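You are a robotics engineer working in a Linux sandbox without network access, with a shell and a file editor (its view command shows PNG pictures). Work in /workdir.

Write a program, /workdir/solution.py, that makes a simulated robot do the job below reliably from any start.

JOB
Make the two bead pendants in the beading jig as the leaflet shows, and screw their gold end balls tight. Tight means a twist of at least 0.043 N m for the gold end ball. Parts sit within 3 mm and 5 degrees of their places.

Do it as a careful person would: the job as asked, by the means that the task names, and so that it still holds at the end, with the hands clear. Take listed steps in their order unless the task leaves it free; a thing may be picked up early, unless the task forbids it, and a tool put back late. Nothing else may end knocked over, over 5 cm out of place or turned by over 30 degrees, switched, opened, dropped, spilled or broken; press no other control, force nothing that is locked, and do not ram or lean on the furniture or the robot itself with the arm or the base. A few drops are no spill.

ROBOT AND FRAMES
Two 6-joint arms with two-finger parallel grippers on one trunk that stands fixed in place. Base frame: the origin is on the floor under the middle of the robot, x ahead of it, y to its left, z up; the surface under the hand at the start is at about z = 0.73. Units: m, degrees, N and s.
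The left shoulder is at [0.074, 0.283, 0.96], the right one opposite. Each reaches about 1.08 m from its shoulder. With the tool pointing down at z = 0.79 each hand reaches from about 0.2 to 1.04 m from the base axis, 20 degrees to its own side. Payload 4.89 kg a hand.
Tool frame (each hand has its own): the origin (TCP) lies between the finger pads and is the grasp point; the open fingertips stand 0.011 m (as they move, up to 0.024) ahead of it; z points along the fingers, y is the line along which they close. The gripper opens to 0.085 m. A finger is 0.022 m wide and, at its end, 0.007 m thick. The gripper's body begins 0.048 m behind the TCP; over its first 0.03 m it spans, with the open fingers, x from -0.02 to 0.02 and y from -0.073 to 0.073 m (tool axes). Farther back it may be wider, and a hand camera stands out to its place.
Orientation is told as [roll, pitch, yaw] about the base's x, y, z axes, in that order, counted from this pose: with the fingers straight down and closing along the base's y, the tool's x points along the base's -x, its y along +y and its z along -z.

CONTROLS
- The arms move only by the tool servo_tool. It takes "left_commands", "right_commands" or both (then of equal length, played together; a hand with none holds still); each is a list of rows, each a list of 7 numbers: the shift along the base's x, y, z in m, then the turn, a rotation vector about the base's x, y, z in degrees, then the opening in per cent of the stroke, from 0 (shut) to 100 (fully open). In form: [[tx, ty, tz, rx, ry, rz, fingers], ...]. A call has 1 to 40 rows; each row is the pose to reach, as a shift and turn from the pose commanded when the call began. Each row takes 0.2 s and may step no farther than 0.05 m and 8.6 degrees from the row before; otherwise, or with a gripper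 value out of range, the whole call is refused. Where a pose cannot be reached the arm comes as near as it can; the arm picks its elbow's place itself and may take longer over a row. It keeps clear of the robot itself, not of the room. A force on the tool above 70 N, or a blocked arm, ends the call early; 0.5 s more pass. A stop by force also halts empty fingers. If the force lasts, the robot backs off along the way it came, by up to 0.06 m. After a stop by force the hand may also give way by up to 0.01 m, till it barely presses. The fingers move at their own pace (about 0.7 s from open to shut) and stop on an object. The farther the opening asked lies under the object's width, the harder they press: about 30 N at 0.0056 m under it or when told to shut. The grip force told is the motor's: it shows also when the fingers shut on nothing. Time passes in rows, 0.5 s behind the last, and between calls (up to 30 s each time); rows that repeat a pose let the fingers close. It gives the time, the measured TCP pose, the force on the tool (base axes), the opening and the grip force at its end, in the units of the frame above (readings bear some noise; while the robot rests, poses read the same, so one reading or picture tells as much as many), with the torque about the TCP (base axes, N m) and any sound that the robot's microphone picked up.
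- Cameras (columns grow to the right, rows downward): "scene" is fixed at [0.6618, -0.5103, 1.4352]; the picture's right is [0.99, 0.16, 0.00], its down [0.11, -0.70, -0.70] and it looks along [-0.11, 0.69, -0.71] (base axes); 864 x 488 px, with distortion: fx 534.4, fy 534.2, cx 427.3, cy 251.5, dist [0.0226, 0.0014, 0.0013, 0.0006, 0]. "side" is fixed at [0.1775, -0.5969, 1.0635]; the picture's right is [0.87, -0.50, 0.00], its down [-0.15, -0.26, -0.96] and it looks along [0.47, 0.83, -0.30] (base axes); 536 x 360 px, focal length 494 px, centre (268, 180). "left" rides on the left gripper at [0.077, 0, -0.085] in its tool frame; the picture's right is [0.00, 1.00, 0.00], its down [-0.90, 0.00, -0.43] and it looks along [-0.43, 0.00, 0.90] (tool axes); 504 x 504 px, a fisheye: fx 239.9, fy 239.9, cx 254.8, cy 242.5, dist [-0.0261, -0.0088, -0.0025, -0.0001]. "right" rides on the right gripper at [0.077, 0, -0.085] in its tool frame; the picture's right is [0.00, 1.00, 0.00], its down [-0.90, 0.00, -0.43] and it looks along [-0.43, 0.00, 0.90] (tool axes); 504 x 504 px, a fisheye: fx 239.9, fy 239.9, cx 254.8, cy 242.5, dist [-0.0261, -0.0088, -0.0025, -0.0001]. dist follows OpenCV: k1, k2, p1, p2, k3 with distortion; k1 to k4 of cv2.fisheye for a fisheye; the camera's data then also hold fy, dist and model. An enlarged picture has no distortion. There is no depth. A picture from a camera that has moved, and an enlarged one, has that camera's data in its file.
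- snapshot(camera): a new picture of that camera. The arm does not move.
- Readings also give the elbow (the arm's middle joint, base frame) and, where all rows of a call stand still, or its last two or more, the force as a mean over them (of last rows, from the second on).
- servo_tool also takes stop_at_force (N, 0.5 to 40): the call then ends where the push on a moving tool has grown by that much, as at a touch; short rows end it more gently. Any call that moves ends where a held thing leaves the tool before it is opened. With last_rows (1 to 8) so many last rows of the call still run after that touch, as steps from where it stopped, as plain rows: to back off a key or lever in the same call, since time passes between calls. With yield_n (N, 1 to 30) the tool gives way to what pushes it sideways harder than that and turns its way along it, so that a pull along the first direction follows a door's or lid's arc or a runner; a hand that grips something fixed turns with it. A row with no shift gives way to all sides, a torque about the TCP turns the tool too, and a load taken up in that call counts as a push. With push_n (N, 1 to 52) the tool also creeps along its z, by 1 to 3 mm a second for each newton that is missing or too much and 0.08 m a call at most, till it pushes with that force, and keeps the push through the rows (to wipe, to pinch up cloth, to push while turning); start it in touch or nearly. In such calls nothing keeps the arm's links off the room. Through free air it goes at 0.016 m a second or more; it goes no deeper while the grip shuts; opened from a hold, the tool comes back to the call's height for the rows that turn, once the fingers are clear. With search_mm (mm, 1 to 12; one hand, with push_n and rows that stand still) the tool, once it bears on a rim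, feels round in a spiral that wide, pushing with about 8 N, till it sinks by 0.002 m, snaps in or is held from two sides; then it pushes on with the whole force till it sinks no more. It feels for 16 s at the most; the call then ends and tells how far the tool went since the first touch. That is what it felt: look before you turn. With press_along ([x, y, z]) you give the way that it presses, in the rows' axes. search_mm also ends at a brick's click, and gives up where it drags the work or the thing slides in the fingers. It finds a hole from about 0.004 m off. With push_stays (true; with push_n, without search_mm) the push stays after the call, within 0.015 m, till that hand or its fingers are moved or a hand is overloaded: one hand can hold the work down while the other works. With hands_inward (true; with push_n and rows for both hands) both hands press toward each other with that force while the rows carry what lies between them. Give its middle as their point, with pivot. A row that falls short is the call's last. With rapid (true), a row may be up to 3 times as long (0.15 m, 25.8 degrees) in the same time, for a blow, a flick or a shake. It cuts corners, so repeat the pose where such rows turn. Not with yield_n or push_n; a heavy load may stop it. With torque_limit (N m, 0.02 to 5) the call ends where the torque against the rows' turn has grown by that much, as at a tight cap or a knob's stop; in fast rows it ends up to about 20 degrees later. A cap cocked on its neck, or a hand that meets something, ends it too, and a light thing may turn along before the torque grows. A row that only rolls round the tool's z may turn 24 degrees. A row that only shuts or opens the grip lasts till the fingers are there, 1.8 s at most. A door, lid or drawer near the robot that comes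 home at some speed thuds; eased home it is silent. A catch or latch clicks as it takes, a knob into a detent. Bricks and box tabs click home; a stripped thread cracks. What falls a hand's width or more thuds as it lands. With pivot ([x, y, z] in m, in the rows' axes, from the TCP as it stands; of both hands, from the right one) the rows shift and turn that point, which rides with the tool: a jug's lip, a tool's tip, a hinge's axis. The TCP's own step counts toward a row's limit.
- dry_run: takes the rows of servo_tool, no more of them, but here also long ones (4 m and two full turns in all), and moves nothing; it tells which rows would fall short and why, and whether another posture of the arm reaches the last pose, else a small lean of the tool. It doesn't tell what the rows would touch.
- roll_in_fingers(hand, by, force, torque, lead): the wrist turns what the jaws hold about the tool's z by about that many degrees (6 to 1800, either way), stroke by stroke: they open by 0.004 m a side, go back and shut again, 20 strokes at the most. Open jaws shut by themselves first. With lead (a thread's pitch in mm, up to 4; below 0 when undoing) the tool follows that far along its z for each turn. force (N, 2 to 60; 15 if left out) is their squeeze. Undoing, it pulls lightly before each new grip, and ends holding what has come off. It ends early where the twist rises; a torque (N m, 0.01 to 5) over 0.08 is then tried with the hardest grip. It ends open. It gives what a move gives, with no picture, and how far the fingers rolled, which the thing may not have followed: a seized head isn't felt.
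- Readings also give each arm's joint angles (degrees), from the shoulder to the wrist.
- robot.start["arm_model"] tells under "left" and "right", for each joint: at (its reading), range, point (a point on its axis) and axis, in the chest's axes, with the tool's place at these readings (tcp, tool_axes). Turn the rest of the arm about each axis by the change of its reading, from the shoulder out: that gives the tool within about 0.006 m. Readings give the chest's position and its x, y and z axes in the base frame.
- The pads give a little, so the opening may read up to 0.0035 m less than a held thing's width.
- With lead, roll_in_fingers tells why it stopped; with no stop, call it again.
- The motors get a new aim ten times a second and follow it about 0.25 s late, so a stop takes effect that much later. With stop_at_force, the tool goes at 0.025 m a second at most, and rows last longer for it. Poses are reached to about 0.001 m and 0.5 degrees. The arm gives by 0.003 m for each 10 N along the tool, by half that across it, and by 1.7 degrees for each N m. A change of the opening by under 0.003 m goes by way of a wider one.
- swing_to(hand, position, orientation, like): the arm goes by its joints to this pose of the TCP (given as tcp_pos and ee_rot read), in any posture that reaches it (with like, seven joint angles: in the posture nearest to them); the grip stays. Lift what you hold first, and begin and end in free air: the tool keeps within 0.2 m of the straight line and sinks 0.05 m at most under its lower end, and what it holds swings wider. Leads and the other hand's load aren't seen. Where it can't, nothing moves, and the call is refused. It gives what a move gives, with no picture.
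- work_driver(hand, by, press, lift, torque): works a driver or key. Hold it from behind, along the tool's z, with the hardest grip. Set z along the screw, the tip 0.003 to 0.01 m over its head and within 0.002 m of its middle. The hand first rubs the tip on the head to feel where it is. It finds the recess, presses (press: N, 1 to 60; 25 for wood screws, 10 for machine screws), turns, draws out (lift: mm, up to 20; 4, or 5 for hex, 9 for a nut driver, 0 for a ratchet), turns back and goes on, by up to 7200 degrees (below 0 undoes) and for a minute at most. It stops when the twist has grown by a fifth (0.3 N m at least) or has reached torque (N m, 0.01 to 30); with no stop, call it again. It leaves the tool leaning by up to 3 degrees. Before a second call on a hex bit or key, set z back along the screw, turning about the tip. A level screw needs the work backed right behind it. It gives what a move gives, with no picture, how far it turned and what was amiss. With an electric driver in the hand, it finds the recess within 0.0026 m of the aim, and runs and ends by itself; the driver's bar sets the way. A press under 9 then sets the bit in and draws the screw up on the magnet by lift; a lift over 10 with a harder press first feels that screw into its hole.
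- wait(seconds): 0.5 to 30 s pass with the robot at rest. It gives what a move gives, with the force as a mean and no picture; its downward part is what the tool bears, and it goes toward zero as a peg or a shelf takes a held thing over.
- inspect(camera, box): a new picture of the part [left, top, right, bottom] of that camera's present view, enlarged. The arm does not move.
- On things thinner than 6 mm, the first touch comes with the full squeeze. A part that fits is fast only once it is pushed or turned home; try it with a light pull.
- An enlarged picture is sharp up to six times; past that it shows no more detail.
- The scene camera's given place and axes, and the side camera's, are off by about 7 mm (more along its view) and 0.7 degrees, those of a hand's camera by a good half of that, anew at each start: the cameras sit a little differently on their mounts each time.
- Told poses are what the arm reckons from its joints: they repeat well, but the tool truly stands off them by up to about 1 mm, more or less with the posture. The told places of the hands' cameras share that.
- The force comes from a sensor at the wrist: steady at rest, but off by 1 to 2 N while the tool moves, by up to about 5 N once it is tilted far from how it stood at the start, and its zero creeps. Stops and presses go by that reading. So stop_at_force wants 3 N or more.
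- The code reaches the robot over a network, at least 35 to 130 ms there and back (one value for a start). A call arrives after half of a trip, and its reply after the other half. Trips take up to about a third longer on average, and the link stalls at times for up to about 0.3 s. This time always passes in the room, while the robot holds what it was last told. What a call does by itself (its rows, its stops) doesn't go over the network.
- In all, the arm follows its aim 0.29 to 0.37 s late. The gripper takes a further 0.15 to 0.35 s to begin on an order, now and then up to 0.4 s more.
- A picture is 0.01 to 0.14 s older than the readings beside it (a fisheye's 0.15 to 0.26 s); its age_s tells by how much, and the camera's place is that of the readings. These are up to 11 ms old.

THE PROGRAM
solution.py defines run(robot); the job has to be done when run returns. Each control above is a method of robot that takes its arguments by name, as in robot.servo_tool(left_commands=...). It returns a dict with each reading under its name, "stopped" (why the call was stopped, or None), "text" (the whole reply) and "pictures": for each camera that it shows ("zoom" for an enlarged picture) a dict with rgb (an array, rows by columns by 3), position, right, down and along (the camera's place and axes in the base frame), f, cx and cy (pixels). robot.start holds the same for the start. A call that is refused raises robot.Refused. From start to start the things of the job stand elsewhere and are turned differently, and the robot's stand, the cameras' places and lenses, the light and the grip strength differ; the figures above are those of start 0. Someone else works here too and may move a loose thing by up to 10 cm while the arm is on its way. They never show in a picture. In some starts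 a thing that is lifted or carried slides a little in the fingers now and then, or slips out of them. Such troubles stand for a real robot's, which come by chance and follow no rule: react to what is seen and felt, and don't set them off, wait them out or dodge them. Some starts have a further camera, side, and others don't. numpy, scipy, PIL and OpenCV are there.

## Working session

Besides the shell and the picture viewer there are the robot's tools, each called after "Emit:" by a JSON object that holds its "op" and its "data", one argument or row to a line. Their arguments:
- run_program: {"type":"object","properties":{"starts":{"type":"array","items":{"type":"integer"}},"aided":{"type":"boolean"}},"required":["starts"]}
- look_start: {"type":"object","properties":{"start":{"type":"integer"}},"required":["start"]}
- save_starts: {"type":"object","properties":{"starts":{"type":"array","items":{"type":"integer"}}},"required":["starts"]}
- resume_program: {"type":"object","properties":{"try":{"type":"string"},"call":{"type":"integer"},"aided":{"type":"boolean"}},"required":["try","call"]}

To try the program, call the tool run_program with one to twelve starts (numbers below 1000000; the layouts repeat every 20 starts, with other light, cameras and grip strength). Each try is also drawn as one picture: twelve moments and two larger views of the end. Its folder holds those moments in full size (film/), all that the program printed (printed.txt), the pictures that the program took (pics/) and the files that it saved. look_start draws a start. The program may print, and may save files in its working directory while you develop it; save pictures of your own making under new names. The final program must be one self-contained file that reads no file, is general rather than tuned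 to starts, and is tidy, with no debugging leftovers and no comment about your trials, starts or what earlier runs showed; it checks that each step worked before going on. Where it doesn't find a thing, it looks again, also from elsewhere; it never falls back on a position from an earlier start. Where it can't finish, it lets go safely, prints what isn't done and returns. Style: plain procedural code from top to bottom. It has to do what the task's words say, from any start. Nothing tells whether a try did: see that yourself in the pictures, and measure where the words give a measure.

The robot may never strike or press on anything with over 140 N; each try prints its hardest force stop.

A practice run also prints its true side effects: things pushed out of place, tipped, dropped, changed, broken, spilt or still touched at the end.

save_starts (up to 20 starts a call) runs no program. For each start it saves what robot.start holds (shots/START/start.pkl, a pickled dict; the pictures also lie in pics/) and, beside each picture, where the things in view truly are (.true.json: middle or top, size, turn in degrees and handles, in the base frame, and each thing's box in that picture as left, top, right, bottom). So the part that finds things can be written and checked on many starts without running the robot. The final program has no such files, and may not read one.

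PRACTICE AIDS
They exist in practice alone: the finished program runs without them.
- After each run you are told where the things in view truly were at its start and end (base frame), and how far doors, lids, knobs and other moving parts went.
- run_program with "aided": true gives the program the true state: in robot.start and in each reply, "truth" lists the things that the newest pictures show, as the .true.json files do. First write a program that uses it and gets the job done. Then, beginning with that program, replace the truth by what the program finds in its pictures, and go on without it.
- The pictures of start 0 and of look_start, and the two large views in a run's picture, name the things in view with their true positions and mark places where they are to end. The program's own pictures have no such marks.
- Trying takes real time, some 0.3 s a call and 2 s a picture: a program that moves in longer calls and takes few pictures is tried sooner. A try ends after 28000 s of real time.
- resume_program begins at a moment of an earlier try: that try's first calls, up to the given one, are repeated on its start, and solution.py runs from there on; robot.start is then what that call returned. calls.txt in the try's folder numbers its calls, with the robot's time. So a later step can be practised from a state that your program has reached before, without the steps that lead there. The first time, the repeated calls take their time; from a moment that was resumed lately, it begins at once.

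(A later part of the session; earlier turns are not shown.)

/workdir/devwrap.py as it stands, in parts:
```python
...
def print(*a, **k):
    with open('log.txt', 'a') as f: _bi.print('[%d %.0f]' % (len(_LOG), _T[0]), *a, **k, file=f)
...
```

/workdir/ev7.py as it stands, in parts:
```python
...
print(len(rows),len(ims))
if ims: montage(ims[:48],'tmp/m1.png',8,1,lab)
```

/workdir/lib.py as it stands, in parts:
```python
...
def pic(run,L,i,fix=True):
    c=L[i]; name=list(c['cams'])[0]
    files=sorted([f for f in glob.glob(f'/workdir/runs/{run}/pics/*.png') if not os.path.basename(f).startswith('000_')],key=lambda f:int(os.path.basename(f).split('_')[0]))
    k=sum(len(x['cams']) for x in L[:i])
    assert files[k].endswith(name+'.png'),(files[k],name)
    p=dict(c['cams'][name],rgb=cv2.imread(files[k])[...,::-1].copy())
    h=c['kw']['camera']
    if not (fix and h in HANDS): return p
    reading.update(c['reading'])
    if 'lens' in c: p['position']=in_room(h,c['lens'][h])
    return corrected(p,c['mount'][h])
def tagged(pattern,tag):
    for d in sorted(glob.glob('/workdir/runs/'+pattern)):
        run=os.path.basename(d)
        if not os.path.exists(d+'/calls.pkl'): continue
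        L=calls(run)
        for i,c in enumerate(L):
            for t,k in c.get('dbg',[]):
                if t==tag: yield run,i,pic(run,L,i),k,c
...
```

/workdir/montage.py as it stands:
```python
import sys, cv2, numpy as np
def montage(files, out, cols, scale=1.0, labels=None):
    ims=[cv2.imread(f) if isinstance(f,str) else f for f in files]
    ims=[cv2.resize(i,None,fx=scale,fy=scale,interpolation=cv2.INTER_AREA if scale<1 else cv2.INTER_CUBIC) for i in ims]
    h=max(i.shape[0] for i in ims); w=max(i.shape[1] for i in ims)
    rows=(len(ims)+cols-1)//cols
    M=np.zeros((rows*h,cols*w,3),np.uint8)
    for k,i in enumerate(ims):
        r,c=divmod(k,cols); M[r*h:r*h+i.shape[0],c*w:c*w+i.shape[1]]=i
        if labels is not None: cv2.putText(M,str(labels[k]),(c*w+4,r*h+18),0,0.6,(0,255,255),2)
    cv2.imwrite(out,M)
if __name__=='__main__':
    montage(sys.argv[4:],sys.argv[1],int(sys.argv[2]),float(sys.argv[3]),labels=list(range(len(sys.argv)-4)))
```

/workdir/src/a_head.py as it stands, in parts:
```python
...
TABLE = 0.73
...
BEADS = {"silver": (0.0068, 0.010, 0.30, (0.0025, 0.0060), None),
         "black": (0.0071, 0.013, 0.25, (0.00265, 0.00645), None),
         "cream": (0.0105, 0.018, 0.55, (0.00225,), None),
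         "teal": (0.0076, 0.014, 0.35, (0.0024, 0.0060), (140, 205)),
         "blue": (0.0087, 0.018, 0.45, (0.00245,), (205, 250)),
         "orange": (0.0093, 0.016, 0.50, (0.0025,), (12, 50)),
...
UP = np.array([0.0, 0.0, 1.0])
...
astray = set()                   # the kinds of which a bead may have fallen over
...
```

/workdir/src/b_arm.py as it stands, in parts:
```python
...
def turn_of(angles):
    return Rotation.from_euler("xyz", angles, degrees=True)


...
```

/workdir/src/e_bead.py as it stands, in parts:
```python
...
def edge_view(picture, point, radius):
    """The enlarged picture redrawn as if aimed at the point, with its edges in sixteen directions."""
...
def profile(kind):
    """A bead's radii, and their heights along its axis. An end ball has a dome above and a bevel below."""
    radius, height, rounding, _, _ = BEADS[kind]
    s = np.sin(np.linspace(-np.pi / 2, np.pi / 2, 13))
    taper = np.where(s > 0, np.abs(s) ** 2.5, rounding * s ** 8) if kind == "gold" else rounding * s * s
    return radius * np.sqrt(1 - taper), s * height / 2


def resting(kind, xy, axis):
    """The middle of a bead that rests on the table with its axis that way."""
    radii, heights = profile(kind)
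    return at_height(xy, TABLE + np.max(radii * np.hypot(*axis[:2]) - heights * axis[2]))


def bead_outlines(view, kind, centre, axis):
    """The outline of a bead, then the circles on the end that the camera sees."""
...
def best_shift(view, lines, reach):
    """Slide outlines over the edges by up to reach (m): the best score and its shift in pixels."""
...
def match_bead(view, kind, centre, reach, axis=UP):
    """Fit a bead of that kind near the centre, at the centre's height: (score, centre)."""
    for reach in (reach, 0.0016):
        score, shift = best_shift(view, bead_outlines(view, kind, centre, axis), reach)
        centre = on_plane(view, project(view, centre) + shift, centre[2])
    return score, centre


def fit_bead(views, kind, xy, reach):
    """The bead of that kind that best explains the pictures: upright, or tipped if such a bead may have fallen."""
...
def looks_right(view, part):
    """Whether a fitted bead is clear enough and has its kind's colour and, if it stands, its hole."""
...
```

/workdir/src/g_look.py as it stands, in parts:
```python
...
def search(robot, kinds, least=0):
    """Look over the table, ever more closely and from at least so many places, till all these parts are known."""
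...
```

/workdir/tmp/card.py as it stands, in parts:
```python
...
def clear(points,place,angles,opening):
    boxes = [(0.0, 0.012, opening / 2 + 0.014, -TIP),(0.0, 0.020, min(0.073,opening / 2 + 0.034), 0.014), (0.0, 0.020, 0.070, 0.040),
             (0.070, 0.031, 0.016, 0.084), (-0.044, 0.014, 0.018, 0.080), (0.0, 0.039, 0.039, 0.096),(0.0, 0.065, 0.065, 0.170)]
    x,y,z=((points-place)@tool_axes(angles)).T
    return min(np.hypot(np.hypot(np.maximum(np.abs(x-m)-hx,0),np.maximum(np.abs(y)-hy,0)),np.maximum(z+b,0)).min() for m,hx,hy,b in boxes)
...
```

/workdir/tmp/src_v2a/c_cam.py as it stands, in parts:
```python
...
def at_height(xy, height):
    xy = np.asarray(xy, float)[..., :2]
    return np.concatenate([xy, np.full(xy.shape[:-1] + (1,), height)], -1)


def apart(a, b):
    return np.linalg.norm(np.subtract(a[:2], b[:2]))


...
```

```bash
cd /workdir && cat > ev8.py <<'EOF'
# study views of lying beads: collect
from lib import *
import sys
rows=[]
for pat in sys.argv[1:]:
    cur=[]
    for run,i,p,k,c in tagged(pat,'study'):
        cur.append((run,i,p,k,c))
        if len(cur)==3:
            run,i,_,k,c=cur[1]
            T=[t for _,_,_,_,cc in cur for t in cc['reply'].get('truth') or [] if t['name'].startswith(k['kind']) and apart(t['centre'],k['xy'])<0.015]
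            if T: rows.append(dict(run=run,i=i,kind=k['kind'],xy=np.array(k['xy'][:2]),pics=[x[2] for x in cur],t=T[-1]))
            cur=[]
seen=set();out=[]
for r in rows:
    key=(r['run'],r['kind'],tuple(np.round(r['t']['centre'],2)),r['t']['tilt'])
    if key in seen: continue
    seen.add(key); out.append(r)
pickle.dump(out,open('tmp/studies.pkl','wb'))
print(len(rows),len(out))
print(out[0]['t'])
ly=[r for r in out if r['t']['tilt'] not in (0,180) and r['kind'] in('orange','cream','red','blue')]
ims=[];lab=[]
for r in ly[:16]:
    for p in r['pics']:
        v=edge_view(p,np.array(r['t']['centre']),0.018)
        ims.append(cv2.resize(np.uint8(v['rgb'])[...,::-1],(150,150),interpolation=cv2.INTER_AREA)); lab.append(f"{r['kind'][:3]} {r['t']['tilt']} {r['t']['yaw']:.0f}")
print(len(ly))
montage(ims,'tmp/m1.png',9,1,lab)
EOF
python3 ev8.py '024_*' '023_*'
```

```text
Traceback (most recent call last):
  File "/workdir/ev8.py", line 11, in <module>
    T=[t for _,_,_,_,cc in cur for t in cc['reply'].get('truth') or [] if t['name'].startswith(k['kind']) and apart(t['centre'],k['xy'])<0.015]
                                                                                               ~^^^^^^^^
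KeyError: 'kind'
```

View /workdir/tmp/m1.png

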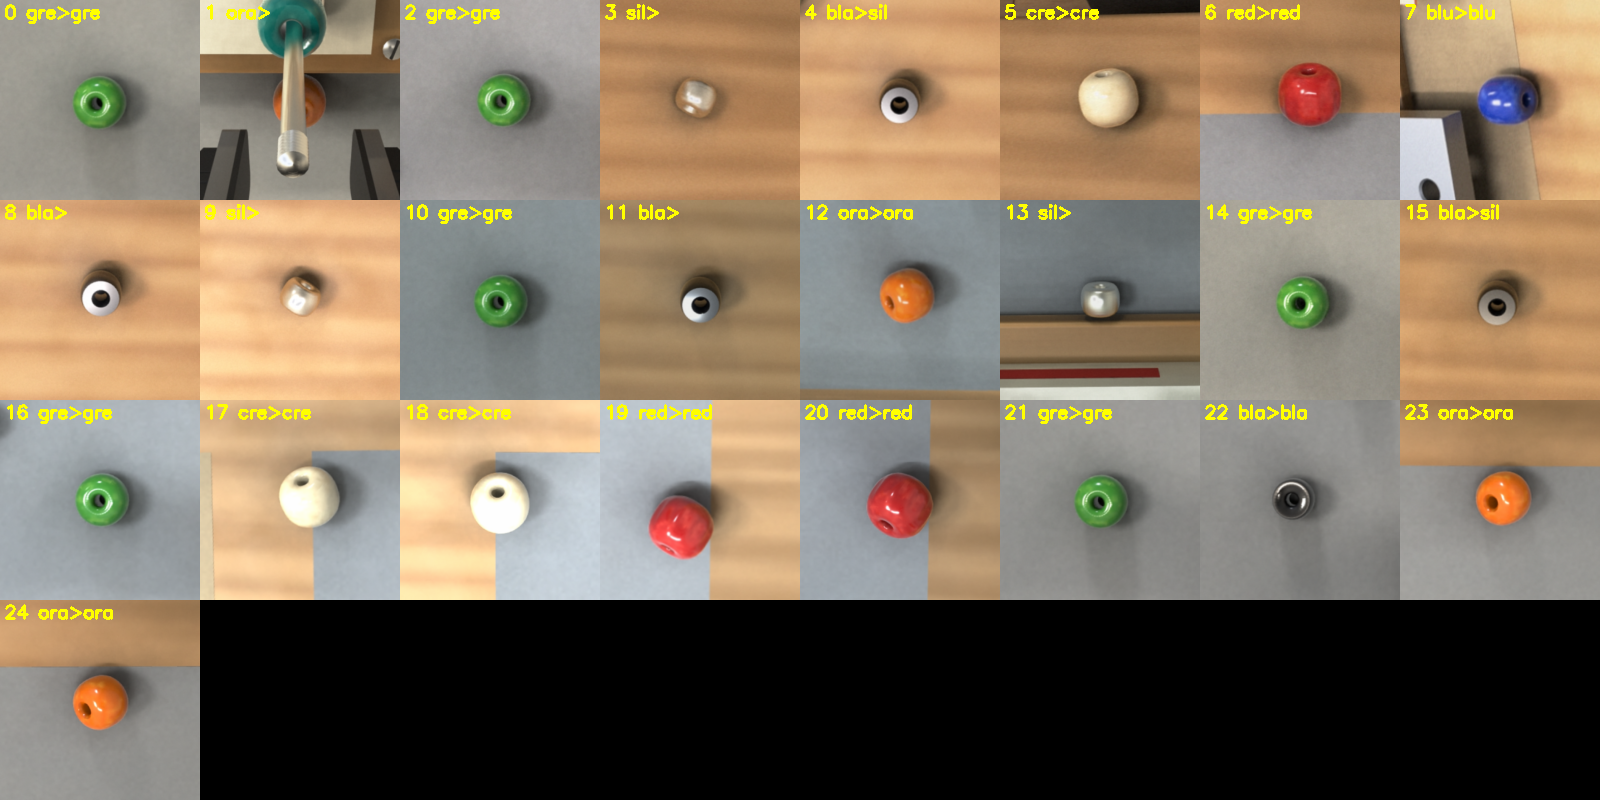

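```bash
cd /workdir && python3 ev8.py '024_*'
```

```text
133 84
{'name': 'silver spacer bead', 'centre': [0.525, -0.137, 0.735], 'size': [0.014, 0.014, 0.01], 'yaw': -70.0, 'tilt': 0, 'foot_top_z': [0.73, 0.74]}
18
```

View /workdir/tmp/m1.png

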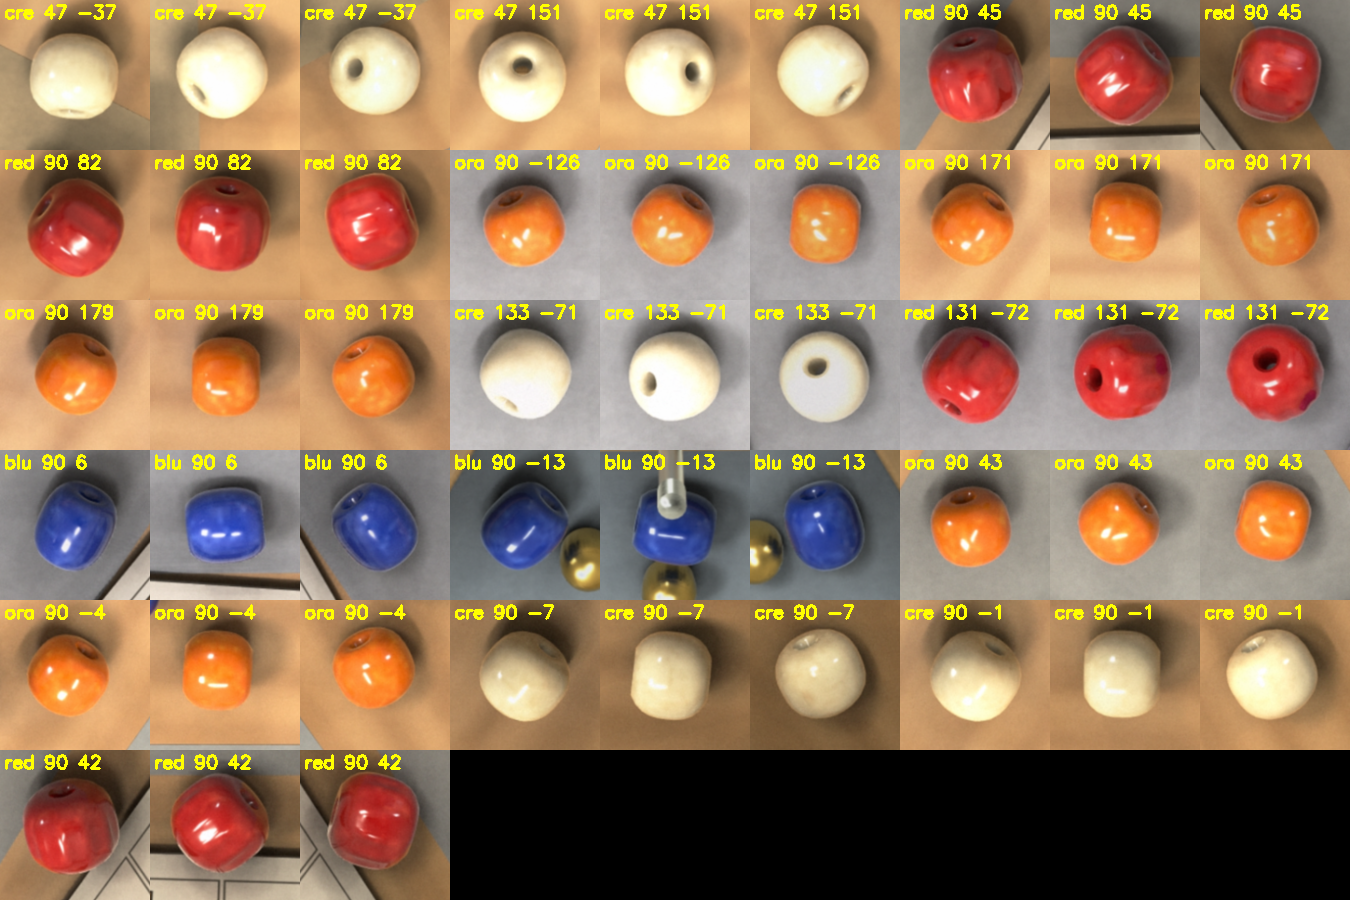

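```bash
cd /workdir && cat > ev9.py <<'EOF'
from lib import *
import sys
R=pickle.load(open('tmp/studies.pkl','rb'))
ly=[r for r in R if 85<r['t']['tilt']<95]
ims=[];lab=[];done={}
for r in ly:
    axis=turn_of((0,-90,r['t']['yaw']-90)).apply(UP)
    for p in r['pics']:
        c=resting(r['kind'],r['t']['centre'],axis)
        facing=abs(np.dot(p['position']-c,axis))/np.linalg.norm(p['position']-c)
        key=(r['kind'],facing>0.3)
        if 0.08<facing<0.35 or key in done: continue
        done[key]=1
        v=edge_view(p,c,0.018)
        s,cc=match_bead(v,r['kind'],c,0.004,axis)
        im=cv2.resize(np.uint8(v['rgb'])[...,::-1],None,fx=2,fy=2,interpolation=cv2.INTER_CUBIC)
        for line in bead_outlines(v,r['kind'],cc,axis):
            for u in line: cv2.circle(im,tuple(np.int32(u*2+0.5+0.5)),1,(0,255,0),-1)
        ims.append(cv2.resize(im,(300,300))); lab.append(f"{r['kind']} f{facing:.2f} s{s:.2f}")
montage(ims,'tmp/m1.png',5,1,lab)
EOF
python3 ev9.py
```

```text
(no output)
```

View /workdir/tmp/m1.png

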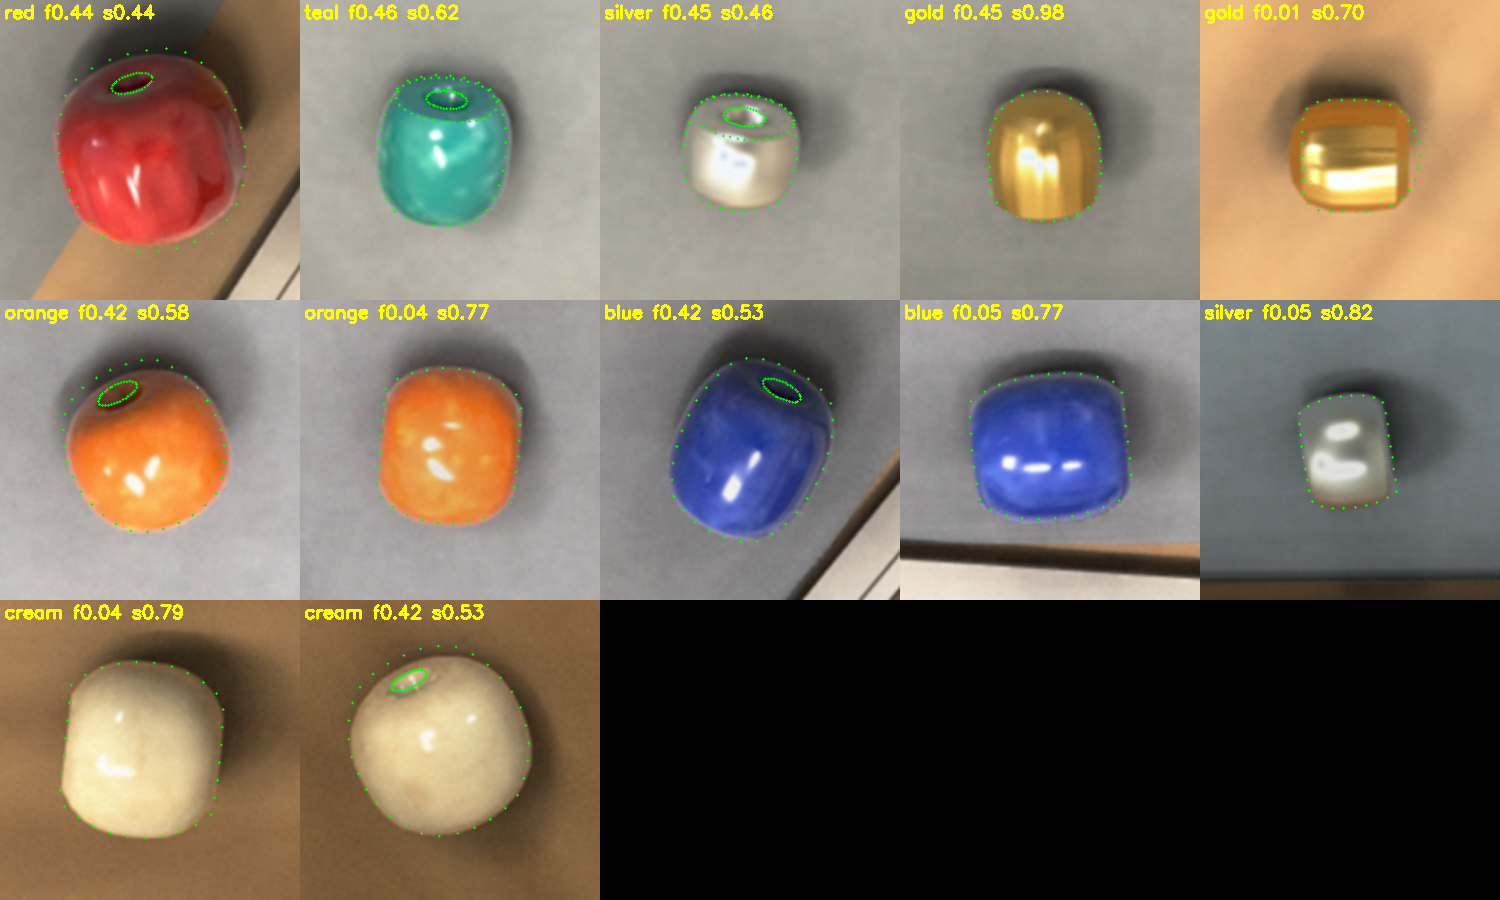

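```bash
cd /workdir && cat > ev10.py <<'EOF'
from lib import *
import lib, sys
from multiprocessing import Pool
cv2.setNumThreads(1)
R=pickle.load(open('tmp/studies.pkl','rb'))
def work(kind):
    items=[]
    for r in R:
        if r['kind']!=kind: continue
        t=r['t']['tilt']
        if 85<t<95: axis=turn_of((0,-90,r['t']['yaw']-90)).apply(UP)
        elif t in(0,180): axis=UP
        else: continue
        for p in r['pics']:
            c=resting(kind,r['t']['centre'],axis); items.append((edge_view(p,c,0.018),c,axis,85<t<95))
    res=[]
    radius,height=BEADS[kind][:2]
    for dr in (-0.0001,0,0.0001):
     for dh in (-0.0004,0,0.0004):
      for a in (0.2,0.3,0.4,0.5):
        for b in (0,0.1,0.2,0.3,0.4):
            s=np.sin(np.linspace(-np.pi/2,np.pi/2,13))
            lib.profile=lambda k:((radius+dr)*np.sqrt(1-a*s*s-b*s**8),s*(height+dh)/2)
            sc=np.array([best_shift(v,bead_outlines(v,kind,c,axis)[:1],0.003)[0] for v,c,axis,_ in items]); ly=np.array([i[3] for i in items])
            res.append((round(float(sc[ly].mean() if ly.any() else 0),3),round(float(sc[~ly].mean()),3),dr,dh,a,b))
    res.sort(key=lambda r:-r[0]-r[1])
    return kind,len(items),int(ly.sum()),res[:4],[r for r in res if r[2]==0 and r[3]==0][:3],[r for r in res if r[2]==0 and r[3]==0 and r[5]==0][:1]
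with Pool() as P:
    for r in P.map(work,['silver','teal','cream','orange','red','blue','black']): print(r[0],r[1],r[2]); [print('   ',x) for x in r[3:]]
EOF
time python3 ev10.py
```

```text
silver 36 9
    [(0.784, 0.74, 0.0001, -0.0004, 0.3, 0.1), (0.786, 0.732, 0, -0.0004, 0.2, 0.2), (0.781, 0.734, -0.0001, -0.0004, 0.2, 0.2), (0.781, 0.731, 0, -0.0004, 0.3, 0.1)]
    [(0.77, 0.736, 0, 0, 0.3, 0.2), (0.779, 0.726, 0, 0, 0.2, 0.3), (0.755, 0.74, 0, 0, 0.3, 0.1)]
    [(0.738, 0.704, 0, 0, 0.4, 0)]
teal 42 9
    [(0.819, 0.796, 0, 0.0004, 0.3, 0.2), (0.817, 0.797, 0, 0, 0.3, 0.1), (0.815, 0.796, 0.0001, 0.0004, 0.3, 0.2), (0.804, 0.805, -0.0001, 0, 0.2, 0.2)]
    [(0.817, 0.797, 0, 0, 0.3, 0.1), (0.798, 0.802, 0, 0, 0.2, 0.3), (0.8, 0.787, 0, 0, 0.2, 0.2)]
    [(0.808, 0.741, 0, 0, 0.4, 0)]
cream 15 6
    [(0.869, 0.933, 0.0001, 0.0004, 0.5, 0.3), (0.865, 0.931, 0.0001, 0, 0.5, 0.2), (0.863, 0.93, 0.0001, 0, 0.5, 0.3), (0.858, 0.933, 0.0001, 0.0004, 0.5, 0.4)]
    [(0.849, 0.926, 0, 0, 0.4, 0.4), (0.867, 0.906, 0, 0, 0.5, 0.2), (0.853, 0.902, 0, 0, 0.5, 0.3)]
    [(0.637, 0.913, 0, 0, 0.5, 0)]
orange 27 15
    [(0.947, 0.942, 0.0001, 0.0004, 0.5, 0.4), (0.944, 0.944, 0, -0.0004, 0.4, 0.3), (0.948, 0.94, 0.0001, 0, 0.5, 0.3), (0.951, 0.935, 0.0001, -0.0004, 0.5, 0.2)]
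    [(0.94, 0.945, 0, 0, 0.4, 0.4), (0.936, 0.929, 0, 0, 0.5, 0.2), (0.918, 0.943, 0, 0, 0.4, 0.3)]
    [(0.702, 0.935, 0, 0, 0.5, 0)]
red 12 9
    [(0.84, 0.886, 0.0001, 0.0004, 0.5, 0.4), (0.837, 0.888, 0.0001, 0.0004, 0.5, 0.3), (0.84, 0.882, 0.0001, 0, 0.5, 0.3), (0.846, 0.875, 0.0001, -0.0004, 0.5, 0.2)]
    [(0.821, 0.886, 0, 0, 0.4, 0.4), (0.83, 0.859, 0, 0, 0.5, 0.2), (0.829, 0.851, 0, 0, 0.5, 0.3)]
    [(0.604, 0.872, 0, 0, 0.5, 0)]
blue 12 9
    [(0.812, 0.921, -0.0001, -0.0004, 0.3, 0.4), (0.809, 0.912, -0.0001, 0.0004, 0.4, 0.4), (0.815, 0.906, 0, -0.0004, 0.4, 0.3), (0.815, 0.905, -0.0001, 0, 0.4, 0.3)]
    [(0.806, 0.913, 0, 0, 0.4, 0.3), (0.808, 0.91, 0, 0, 0.4, 0.4), (0.755, 0.914, 0, 0, 0.4, 0.2)]
    [(0.677, 0.892, 0, 0, 0.5, 0)]
black 12 0
    [(0.0, 0.675, -0.0001, 0.0004, 0.2, 0.1), (0.0, 0.673, -0.0001, 0, 0.2, 0.1), (0.0, 0.672, -0.0001, -0.0004, 0.2, 0), (0.0, 0.671, 0, 0.0004, 0.3, 0)]
    [(0.0, 0.668, 0, 0, 0.2, 0.1), (0.0, 0.664, 0, 0, 0.3, 0), (0.0, 0.659, 0, 0, 0.2, 0.2)]
    [(0.0, 0.664, 0, 0, 0.3, 0)]
real	0m13.370s
user	0m24.697s
sys	0m0.212s
```

```bash
cd /workdir && cat ev6.py && cat > ev11.py <<'EOF'
from lib import *
from multiprocessing import Pool
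cv2.setNumThreads(1)
R=pickle.load(open('tmp/studies.pkl','rb'))
def work(r):
    astray.clear(); astray.add(r['kind'])
    views=[edge_view(p,at_height(r['xy'],TABLE+0.008),0.036) for p in r['pics']]
    part=fit_bead(views,r['kind'],r['xy'],0.012)
    t=r['t']; tl=t['tilt'] if r['kind']=='gold' else min(t['tilt'],180-t['tilt'])
    dy=(part['yaw']-t['yaw']+90+90)%180-90 if 80<tl<100 else 0
    ok=[bool(looks_right(v,part)) for v in views]
    return r['run'][-2:],r['i'],r['kind'],t['tilt'],part['tilt'],round(dy),round(part['score'],2),round(1000*apart(part['centre'],t['centre']),1),sum(ok),abs(part['tilt']-tl)>15 or abs(dy)>12 or not any(ok)
with Pool() as P: rows=P.map(work,R)
for r in rows:
    if r[-1] or (r[3] not in(0,180) and r[2]!='gold'): print(*r)
print(sum(r[-1] for r in rows),len(rows))
EOF
python3 - <<'EOF'
import re
p='/workdir/src/e_bead.py'; s=open(p).read()
s=s.replace('''    taper = np.where(s > 0, np.abs(s) ** 2.5, rounding * s ** 8) if kind == "gold" else rounding * s * s
''','''    taper = rounding * (s ** 2 + 0.6 * s ** 8)
    if kind == "gold":
        taper = np.where(s > 0, np.abs(s) ** 2.5, rounding * s ** 8)
''')
open(p,'w').write(s)
p='/workdir/src/a_head.py'; s=open(p).read()
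for k,a,b in [('silver','0.30','0.28'),('black','0.25','0.20'),('cream','0.55','0.47'),('teal','0.35','0.28'),('blue','0.45','0.42'),('orange','0.50','0.46'),('red','0.48','0.47'),('green','0.80','0.60'),('purple','0.27','0.25')]:
    s,n=re.subn(r'("%s": \([\d.]+, [\d.]+, )%s'%(k,a),r'\g<1>'+b,s); assert n==1
open(p,'w').write(s)
EOF
time python3 ev11.py
```

```text
from lib import *
import sys,functools
truth=functools.cache(truth)
rows=[]
for pat in sys.argv[1:]:
  for run,i,p,k,c in tagged(pat,'bead'):
    xy=np.array(k['xy'][:2]); point=at_height(xy,TABLE+0.008)
    v=edge_view(p,point,0.036)
    T=[t for t in c['reply'].get('truth') or [] if t['name'][-4:] in('bead','ball') and t['centre'][2]<0.745]+[t for t in truth(int(run.split('start')[1])) if t['name'][:3] in('gre','pur')]
    t=min(T,key=lambda t:apart(t['centre'],xy),default=None); true=t['name'].split()[0] if t and apart(t['centre'],xy)<0.019 else None
    got=name_beads(v,xy,0.016)
    rows.append(dict(run=run,i=i,true=true,t=t,got=got,T=T,h=p['position'][2]-TABLE,fit=fit_bead([v],true,xy,0.016) if true else None,rgb=cv2.resize(np.uint8(v['rgb']),(160,160),interpolation=cv2.INTER_AREA)))
pickle.dump(rows,open('tmp/ev6.pkl','wb'))
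np.set_printoptions(precision=2)
for kind in BEADS:
    for lo,hi in((0.28,1),(0,0.28)):
        v=np.array([[r['fit']['score'],apart(r['fit']['centre'],r['t']['centre'])*1000] for r in rows if r['true']==kind and lo<r['h']<hi])
        if len(v): print(kind[:6],'far ' if lo else 'near',len(v),v.min(0),np.median(v,0),v.max(0))
ims=[];lab=[]
for r in rows:
    wrong=[g for g in r['got'] if not any(t['name'].startswith(g['kind']) and apart(t['centre'],g['centre'])<0.004 for t in r['T'])]
    miss=r['true'] and r['true'] not in [g['kind'] for g in r['got']]
    if wrong or miss:
        ims.append(r['rgb'][...,::-1].copy()); lab.append(f"{str(r['true'])[:3]}>"+' '.join(f"{g['kind'][:3]} {g['score']:.2f}" for g in r['got'])); print(r['run'],r['i'],lab[-1],r['fit'] and round(r['fit']['score'],2))
print(len(rows),len(ims))
if ims: montage(ims[:72],'tmp/m1.png',10,1,lab)
60 378 cream 47 48 0 0.7 1.5 3 False
60 406 cream 47 48 0 0.75 1.7 3 False
60 472 red 90 90 5 0.66 0.3 3 False
60 501 red 90 90 -2 0.73 1.0 3 False
60 615 teal 90 90 5 0.75 0.4 3 False
60 1139 silver 90 90 6 0.6 0.9 3 False
61 305 orange 90 90 -4 0.73 0.4 3 False
61 322 orange 90 90 -1 0.75 0.7 3 False
61 339 orange 90 90 1 0.75 0.5 3 False
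61 498 cream 133 48 0 0.73 0.2 3 False
61 567 red 131 48 0 0.7 0.8 3 False
61 609 teal 90 90 2 0.71 0.6 3 False
61 637 teal 90 90 0 0.76 0.5 3 False
61 734 blue 90 90 4 0.62 0.3 3 False
61 1194 gold 180 0 0 0.91 1.0 3 True
62 1855 blue 90 90 3 0.62 0.2 3 False
62 2072 silver 90 90 1 0.62 0.5 3 False
62 2089 silver 90 90 1 0.66 0.3 3 False
63 268 orange 90 90 7 0.71 1.7 3 False
63 285 orange 90 90 -6 0.7 2.3 3 False
63 349 cream 90 90 -3 0.64 0.9 3 False
63 366 cream 90 90 1 0.65 0.5 3 False
63 436 red 90 90 -2 0.63 1.2 3 False
63 742 blue 60 48 0 0.59 2.2 3 False
63 759 blue 90 90 -8 0.74 1.6 3 False
1 84
real	0m23.289s
user	0m43.581s
sys	0m0.300s
```

```bash
cd /workdir && nproc; ls runs | cut -d_ -f1 | uniq -c | tail -12; (time python3 ev6.py '022_*' '019_*' '020_*') 2>&1 | tail -50
```

```text
2
      4 013
      6 014
      1 015
     12 016
      4 017
     12 018
      2 019
      2 020
      1 021
      4 022
      4 023
      4 024
silver far  33 [0.6  0.28] [0.76 1.13] [ 0.86 13.74]
silver near 56 [0.71 0.09] [0.82 0.65] [ 0.91 13.72]
black far  12 [0.47 0.14] [0.7  0.63] [0.84 2.11]
black near 24 [0.52 0.04] [0.68 0.57] [0.74 1.45]
cream far  14 [0.51 0.1 ] [0.95 0.51] [0.97 1.45]
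cream near 25 [0.44 0.07] [0.89 0.48] [0.97 1.07]
teal far  26 [0.44 0.14] [0.74 0.67] [0.84 3.65]
teal near 50 [0.39 0.11] [0.72 0.56] [0.81 1.9 ]
blue far  8 [0.78 0.32] [0.84 0.6 ] [0.91 1.52]
blue near 12 [0.79 0.14] [0.87 0.5 ] [0.9  1.23]
orange far  10 [0.56 0.25] [0.86 0.61] [0.96 1.61]
orange near 19 [0.55 0.17] [0.9  0.64] [0.96 1.1 ]
red far  11 [0.47 0.18] [0.85 0.75] [0.93 2.46]
red near 21 [0.46 0.09] [0.88 0.53] [0.94 1.34]
gold far  18 [0.16 0.08] [0.92 0.82] [ 0.97 16.94]
gold near 25 [0.91 0.17] [0.94 0.6 ] [0.97 1.33]
green far  8 [0.73 0.23] [0.77 0.51] [0.81 1.42]
purple far  8 [0.72 0.08] [0.76 0.47] [0.8  2.24]
020_start54 227 Non>bla 0.45 None
020_start54 228 Non>bla 0.53 None
020_start54 386 Non>bla 0.53 None
020_start54 572 Non>gol 0.71 None
020_start54 650 Non>gol 0.67 None
020_start54 668 Non>gol 0.62 None
020_start54 672 Non>gol 0.68 None
020_start54 867 tea> 0.44
020_start54 877 tea> 0.39
020_start54 1110 cre> 0.52
020_start54 1117 cre> 0.48
020_start54 1178 red> 0.47
020_start54 1182 red> 0.46
020_start55 227 Non>gol 0.64 None
020_start55 313 Non>gol 0.65 None
020_start55 316 Non>gol 0.76 None
020_start55 513 ora> 0.56
020_start55 518 ora> 0.55
020_start55 604 cre> 0.51
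020_start55 612 cre> 0.44
020_start55 626 cre> 0.52
020_start55 628 cre> 0.45
020_start55 815 gol> 0.16
1152 23

real	1m50.466s
user	1m49.254s
sys	0m2.920s
```

View /workdir/tmp/m1.png

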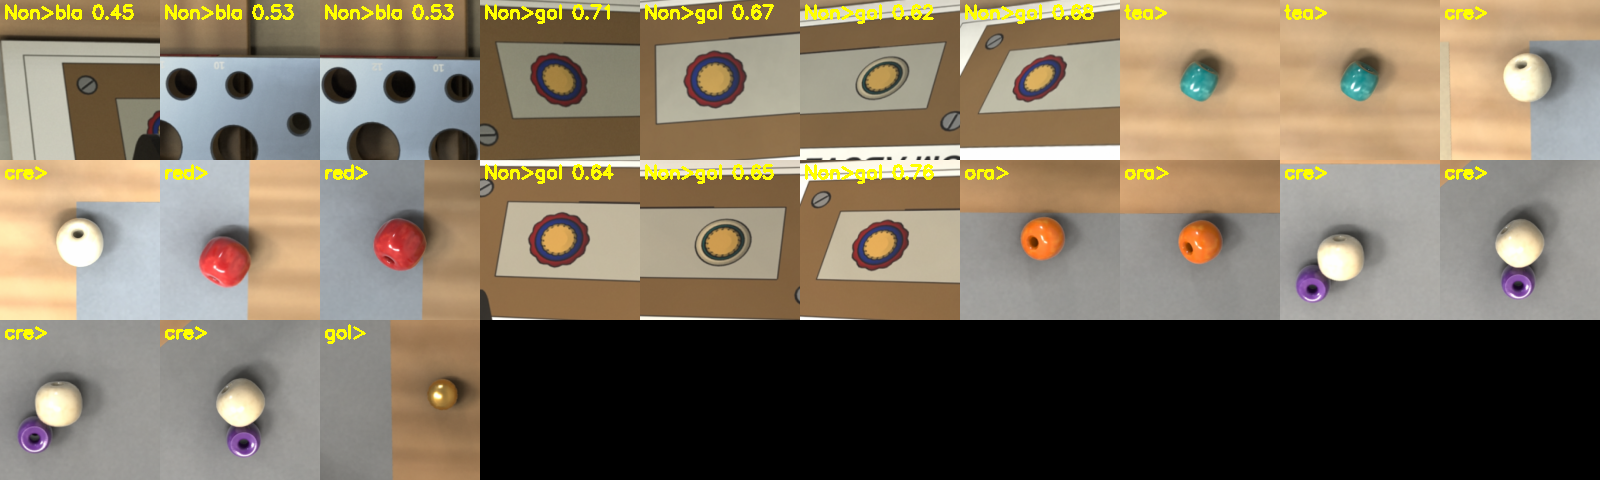

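```bash
cd /workdir && for d in runs/0*; do [ -f $d/log.txt ] || continue; grep -q DROPPED $d/log.txt && continue; n=$(grep -c 'STEP' $d/log.txt); e=$(grep -E 'SLID|LOST|left the tool|leaves the|slipped|EMPTY|NOT THERE|LOW LOOK F' $d/log.txt | cut -c1-70 | tr '\n' ';' | cut -c1-230); [ -n "$e" ] && echo "$(basename $d) steps=$n $e"; done; ls runs | wc -l; grep -l -i -E 'slip|slid' runs/*/calls.txt runs/*/printed.txt 2>/dev/null | head
```

```text
012_start20 steps=4 [89 112] SLID silver (array([ 0.0001, -0.0006,  0.0211]), 30);[103 136] SLID silver (array([-0.0004, -0.0004,  0.0214]), 15);[126 174] NOT THERE black [ 0.5487 -0.0685] None;[156 202] NOT THERE black [ 0.5485 -0.0684] None;[188 23
012_start21 steps=3 [144 187] SLID silver (array([-0.0006, -0.0006,  0.0207]), 35);[158 209] SLID silver (array([-0.0001, -0.0006,  0.0208]), 35);[172 231] SLID silver (array([-0.0004, -0.0004,  0.0214]), 35);[186 254] SLID silver (array([ 0.0004, -0
012_start23 steps=3 [189 308] SLID silver (array([-0.0001, -0.0008,  0.0214]), 35);[203 330] SLID silver (array([-0.0008, -0.0008,  0.0212]), 35);[217 352] SLID silver (array([-0.0005, -0.001 ,  0.0207]), 25);[231 374] SLID silver (array([-0.0005, -0
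012_start24 steps=3 [89 119] SLID silver (array([0.0007, 0.0016, 0.0207]), 30);[103 143] SLID silver (array([0.0007, 0.001 , 0.0209]), 30);[117 167] SLID silver (array([0.0004, 0.0018, 0.0212]), 30);[131 191] SLID silver (array([0.0007, 0.0012, 0.021
012_start25 steps=11 [87 131] SLID silver (array([0.0002, 0.0002, 0.021 ]), 30);[101 154] SLID silver (array([-0.0004,  0.0006,  0.0206]), 25);[115 178] SLID silver (array([0.0003, 0.0008, 0.0209]), 25);[129 201] SLID silver (array([0.0007, 0.    , 0.
013_start20 steps=3 [219 296] NOT THERE gold [0.5473 0.1189] None;[267 359] EMPTY 0.0169;[307 386] EMPTY 0.0169;[343 411] EMPTY 0.0169;[381 438] EMPTY 0.0169;
013_start21 steps=3 [320 335] NOT THERE gold [0.5916 0.1522] None;[373 403] EMPTY 0.0165;[377 413] NOT THERE gold [ 0.7973 -0.0931] None;[388 434] LOW LOOK FAILED False None;
013_start23 steps=3 [203 281] NOT THERE gold [ 0.6903 -0.0116] None;
013_start24 steps=3 [203 278] NOT THERE gold [ 0.6746 -0.0292] None;
014_start22 steps=8 [72 73] SLID bar None;[129 160] LOW LOOK FAILED False None;
016_start27 steps=13 [182 231] LOW LOOK FAILED False None;[210 260] SLID cream [-0.0028  0.0004  0.0168];
016_start29 steps=13 [262 343] LOW LOOK FAILED False None;
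016_start32 steps=13 [158 158] LOW LOOK FAILED False None;
016_start36 steps=13 [270 365]    * right [0.6885, 0.0219, 0.8798] 0.0 [1.6, -1.9, -1.4] he;[270 365] LOST silver 0.0 [0.6885 0.0219 0.8798];
017_start38 steps=0 [123 76] LOW LOOK FAILED False None;
017_start39 steps=0 [94 106] LOW LOOK FAILED False None;
017_start40 steps=0 [236 286] LOW LOOK FAILED False None;
017_start41 steps=0 [67 51] LOW LOOK FAILED False {'kind': 'gold', 'centre': array([ 0.614;
020_start54 steps=7 [354 393] NOT THERE silver [ 0.7744 -0.1577] None;[619 682] NOT THERE black [ 0.9019 -0.0753] None;[646 719] LOW LOOK FAILED True {'kind': 'black', 'centre': array([ 0.9;[660 731] NOT THERE black [0.9088 0.1723] None;[676 742] NOT
020_start55 steps=7 [179 232] LOW LOOK FAILED False None;[284 364] LOW LOOK FAILED True {'kind': 'black', 'centre': array([0.90;
77
```

```bash
cd /workdir && grep -n -B6 -A3 'SLID cream' runs/016_start27/log.txt | cut -c1-220; grep -n -B4 -A3 'LOST silver' runs/016_start36/log.txt | cut -c1-260; python3 - <<'EOF'
import re,glob,numpy as np
# all in-hand pairs: change of true seat between grasp and arrival
for f in sorted(glob.glob('/workdir/runs/01[4-9]*/log.txt')+glob.glob('/workdir/runs/02*/log.txt')):
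    prev=None
    for l in open(f):
        if 'low look' in l or 'name_bar' in l or 'DROPPED' in l: prev=None
        m=re.search(r'in hand (\w+) .*gap ([\d.]+) TRUE (.{6}) \[([^\]]*)\] tilt (\S+)',l)
        if m and float(m[2])>0.002 and float(m[2])<0.023:
            p=np.array(m[4].split(),float); t=float(m[5])
            if np.abs(p[:2]).max()>15: continue
            if prev is not None and (np.linalg.norm(p-prev[0])>1.9 or abs(t-prev[1])>3): print(f.split('/')[3],l[:10],m[1],prev,p,t)
            prev=(p,t)
EOF
```

```text
73-[204 254]    * left [0.6363, 0.1315, 0.8581] 0.0196 [-0.2, -0.4, 0.9] stopped in row 7 (left hand): the force on the tool changed by as much as was asked; the commanded pose now li
74-[204 254] MISSED [ 0.5566 -0.2231 -2.7008] [-0.2, -0.4, 0.9]
75-[206 255]   in hand cream 0.64 [-2.3175  0.3944  0.0007] seat [ 0.3348  0.     16.8005] gap 0.0196 TRUE cream  [-0.2  1.3 13.4] tilt 1 yaw -158.0
76-[208 258]    * left [0.6362, 0.1309, 0.8581] 0.0196 [0.5, -0.2, 1.2] stopped in row 7 (left hand): the force on the tool changed by as much as was asked; the commanded pose now li
77-[208 258] MISSED [ 0.4593 -0.6207 -2.7012] [0.5, -0.2, 1.2]
78-[210 260]   in hand cream 0.66 [-3.1006  0.3926  0.0007] seat [ 0.3348  0.     16.8005] gap 0.0196 TRUE cream  [-0.4  1.1 12.5] tilt 1 yaw -158.0
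79:[210 260] SLID cream [-0.0028  0.0004  0.0168]
80-[219 274]   yaw 0.0 room 0.04000000000000001
81-[221 278]   low look [-0.4559 -0.1953  0.    ] 0.8653737635562496
82-[225 282]   in hand cream 0.62 [-0.5129  0.1984  0.0003] seat [-0.1385 -0.     16.6993] gap 0.0196 TRUE cream  [-1.5  1.4 16.7] tilt 1 yaw -158.0
99-[262 352]   yaw 0.0 room 0.14306705278054718
100-[264 356]   low look [0.0013 0.2033 0.    ] 0.9075610074151117
101-[268 360]   in hand silver 0.54 [-0.2446 -0.2023 -0.0008] seat [-0.0353  0.     21.1   ] gap 0.0139 TRUE silver [ 0.2  0.6 21.1] tilt 0 yaw -51.0
102-[270 365]    * right [0.6885, 0.0219, 0.8798] 0.0 [1.6, -1.9, -1.4] heard: thud | stopped in row 11 (right hand): the held thing left the tool; the commanded pose is now the measured one
103:[270 365] LOST silver 0.0 [0.6885 0.0219 0.8798]
104-[272 367]   in place silver False 0.21245062009304194 [-2.2432  0.5921  0.    ]
105-[277 375]   spot 0.48 silver [ 0.755  -0.1261  0.735 ] 0.79
106-[281 375] TRUTH [('silver spacer bead', [0.756, -0.127, 0.735], 0), ('silver spacer bead', [0.637, 0.133, 0.768], 0)]
014_start21 [414 502]  gold (array([-1.1,  0. , 18.5]), 1.0) [ 0.9 -0.7 17.8] 1.0
014_start22 [72 73]    bar (array([-0.2, -0.4, 30. ]), 0.0) [ 0.2 -0.2 50.1] 0.0
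014_start25 [308 411]  gold (array([-1.7,  0.8, 18.5]), 0.0) [ 0.3 -0.7 17.8] 0.0
014_start25 [370 532]  gold (array([-1.4,  0.2, 18.9]), 0.0) [ 0.3 -1.  17.5] 1.0
016_start27 [169 214]  orange (array([-1. ,  0.6, 17.9]), 2.0) [-0.1  1.2 15.3] 0.0
016_start27 [202 251]  cream (array([-0.8,  1.3, 16.8]), 1.0) [-0.5  1.2 14.2] 1.0
016_start30 [270 336]  silver (array([-0.3,  0.7, 20.3]), 0.0) [-0.5  1.1 18.3] 0.0
020_start54 [325 347]  silver (array([ 0.3, -0.1, 21.3]), 0.0) [-0.3 -0.6 20.9] 5.0
024_start60 [254 344]  teal (array([ 0.5,  0. , 18.6]), 1.0) [ 0.8  0.3 16.2] 0.0
```

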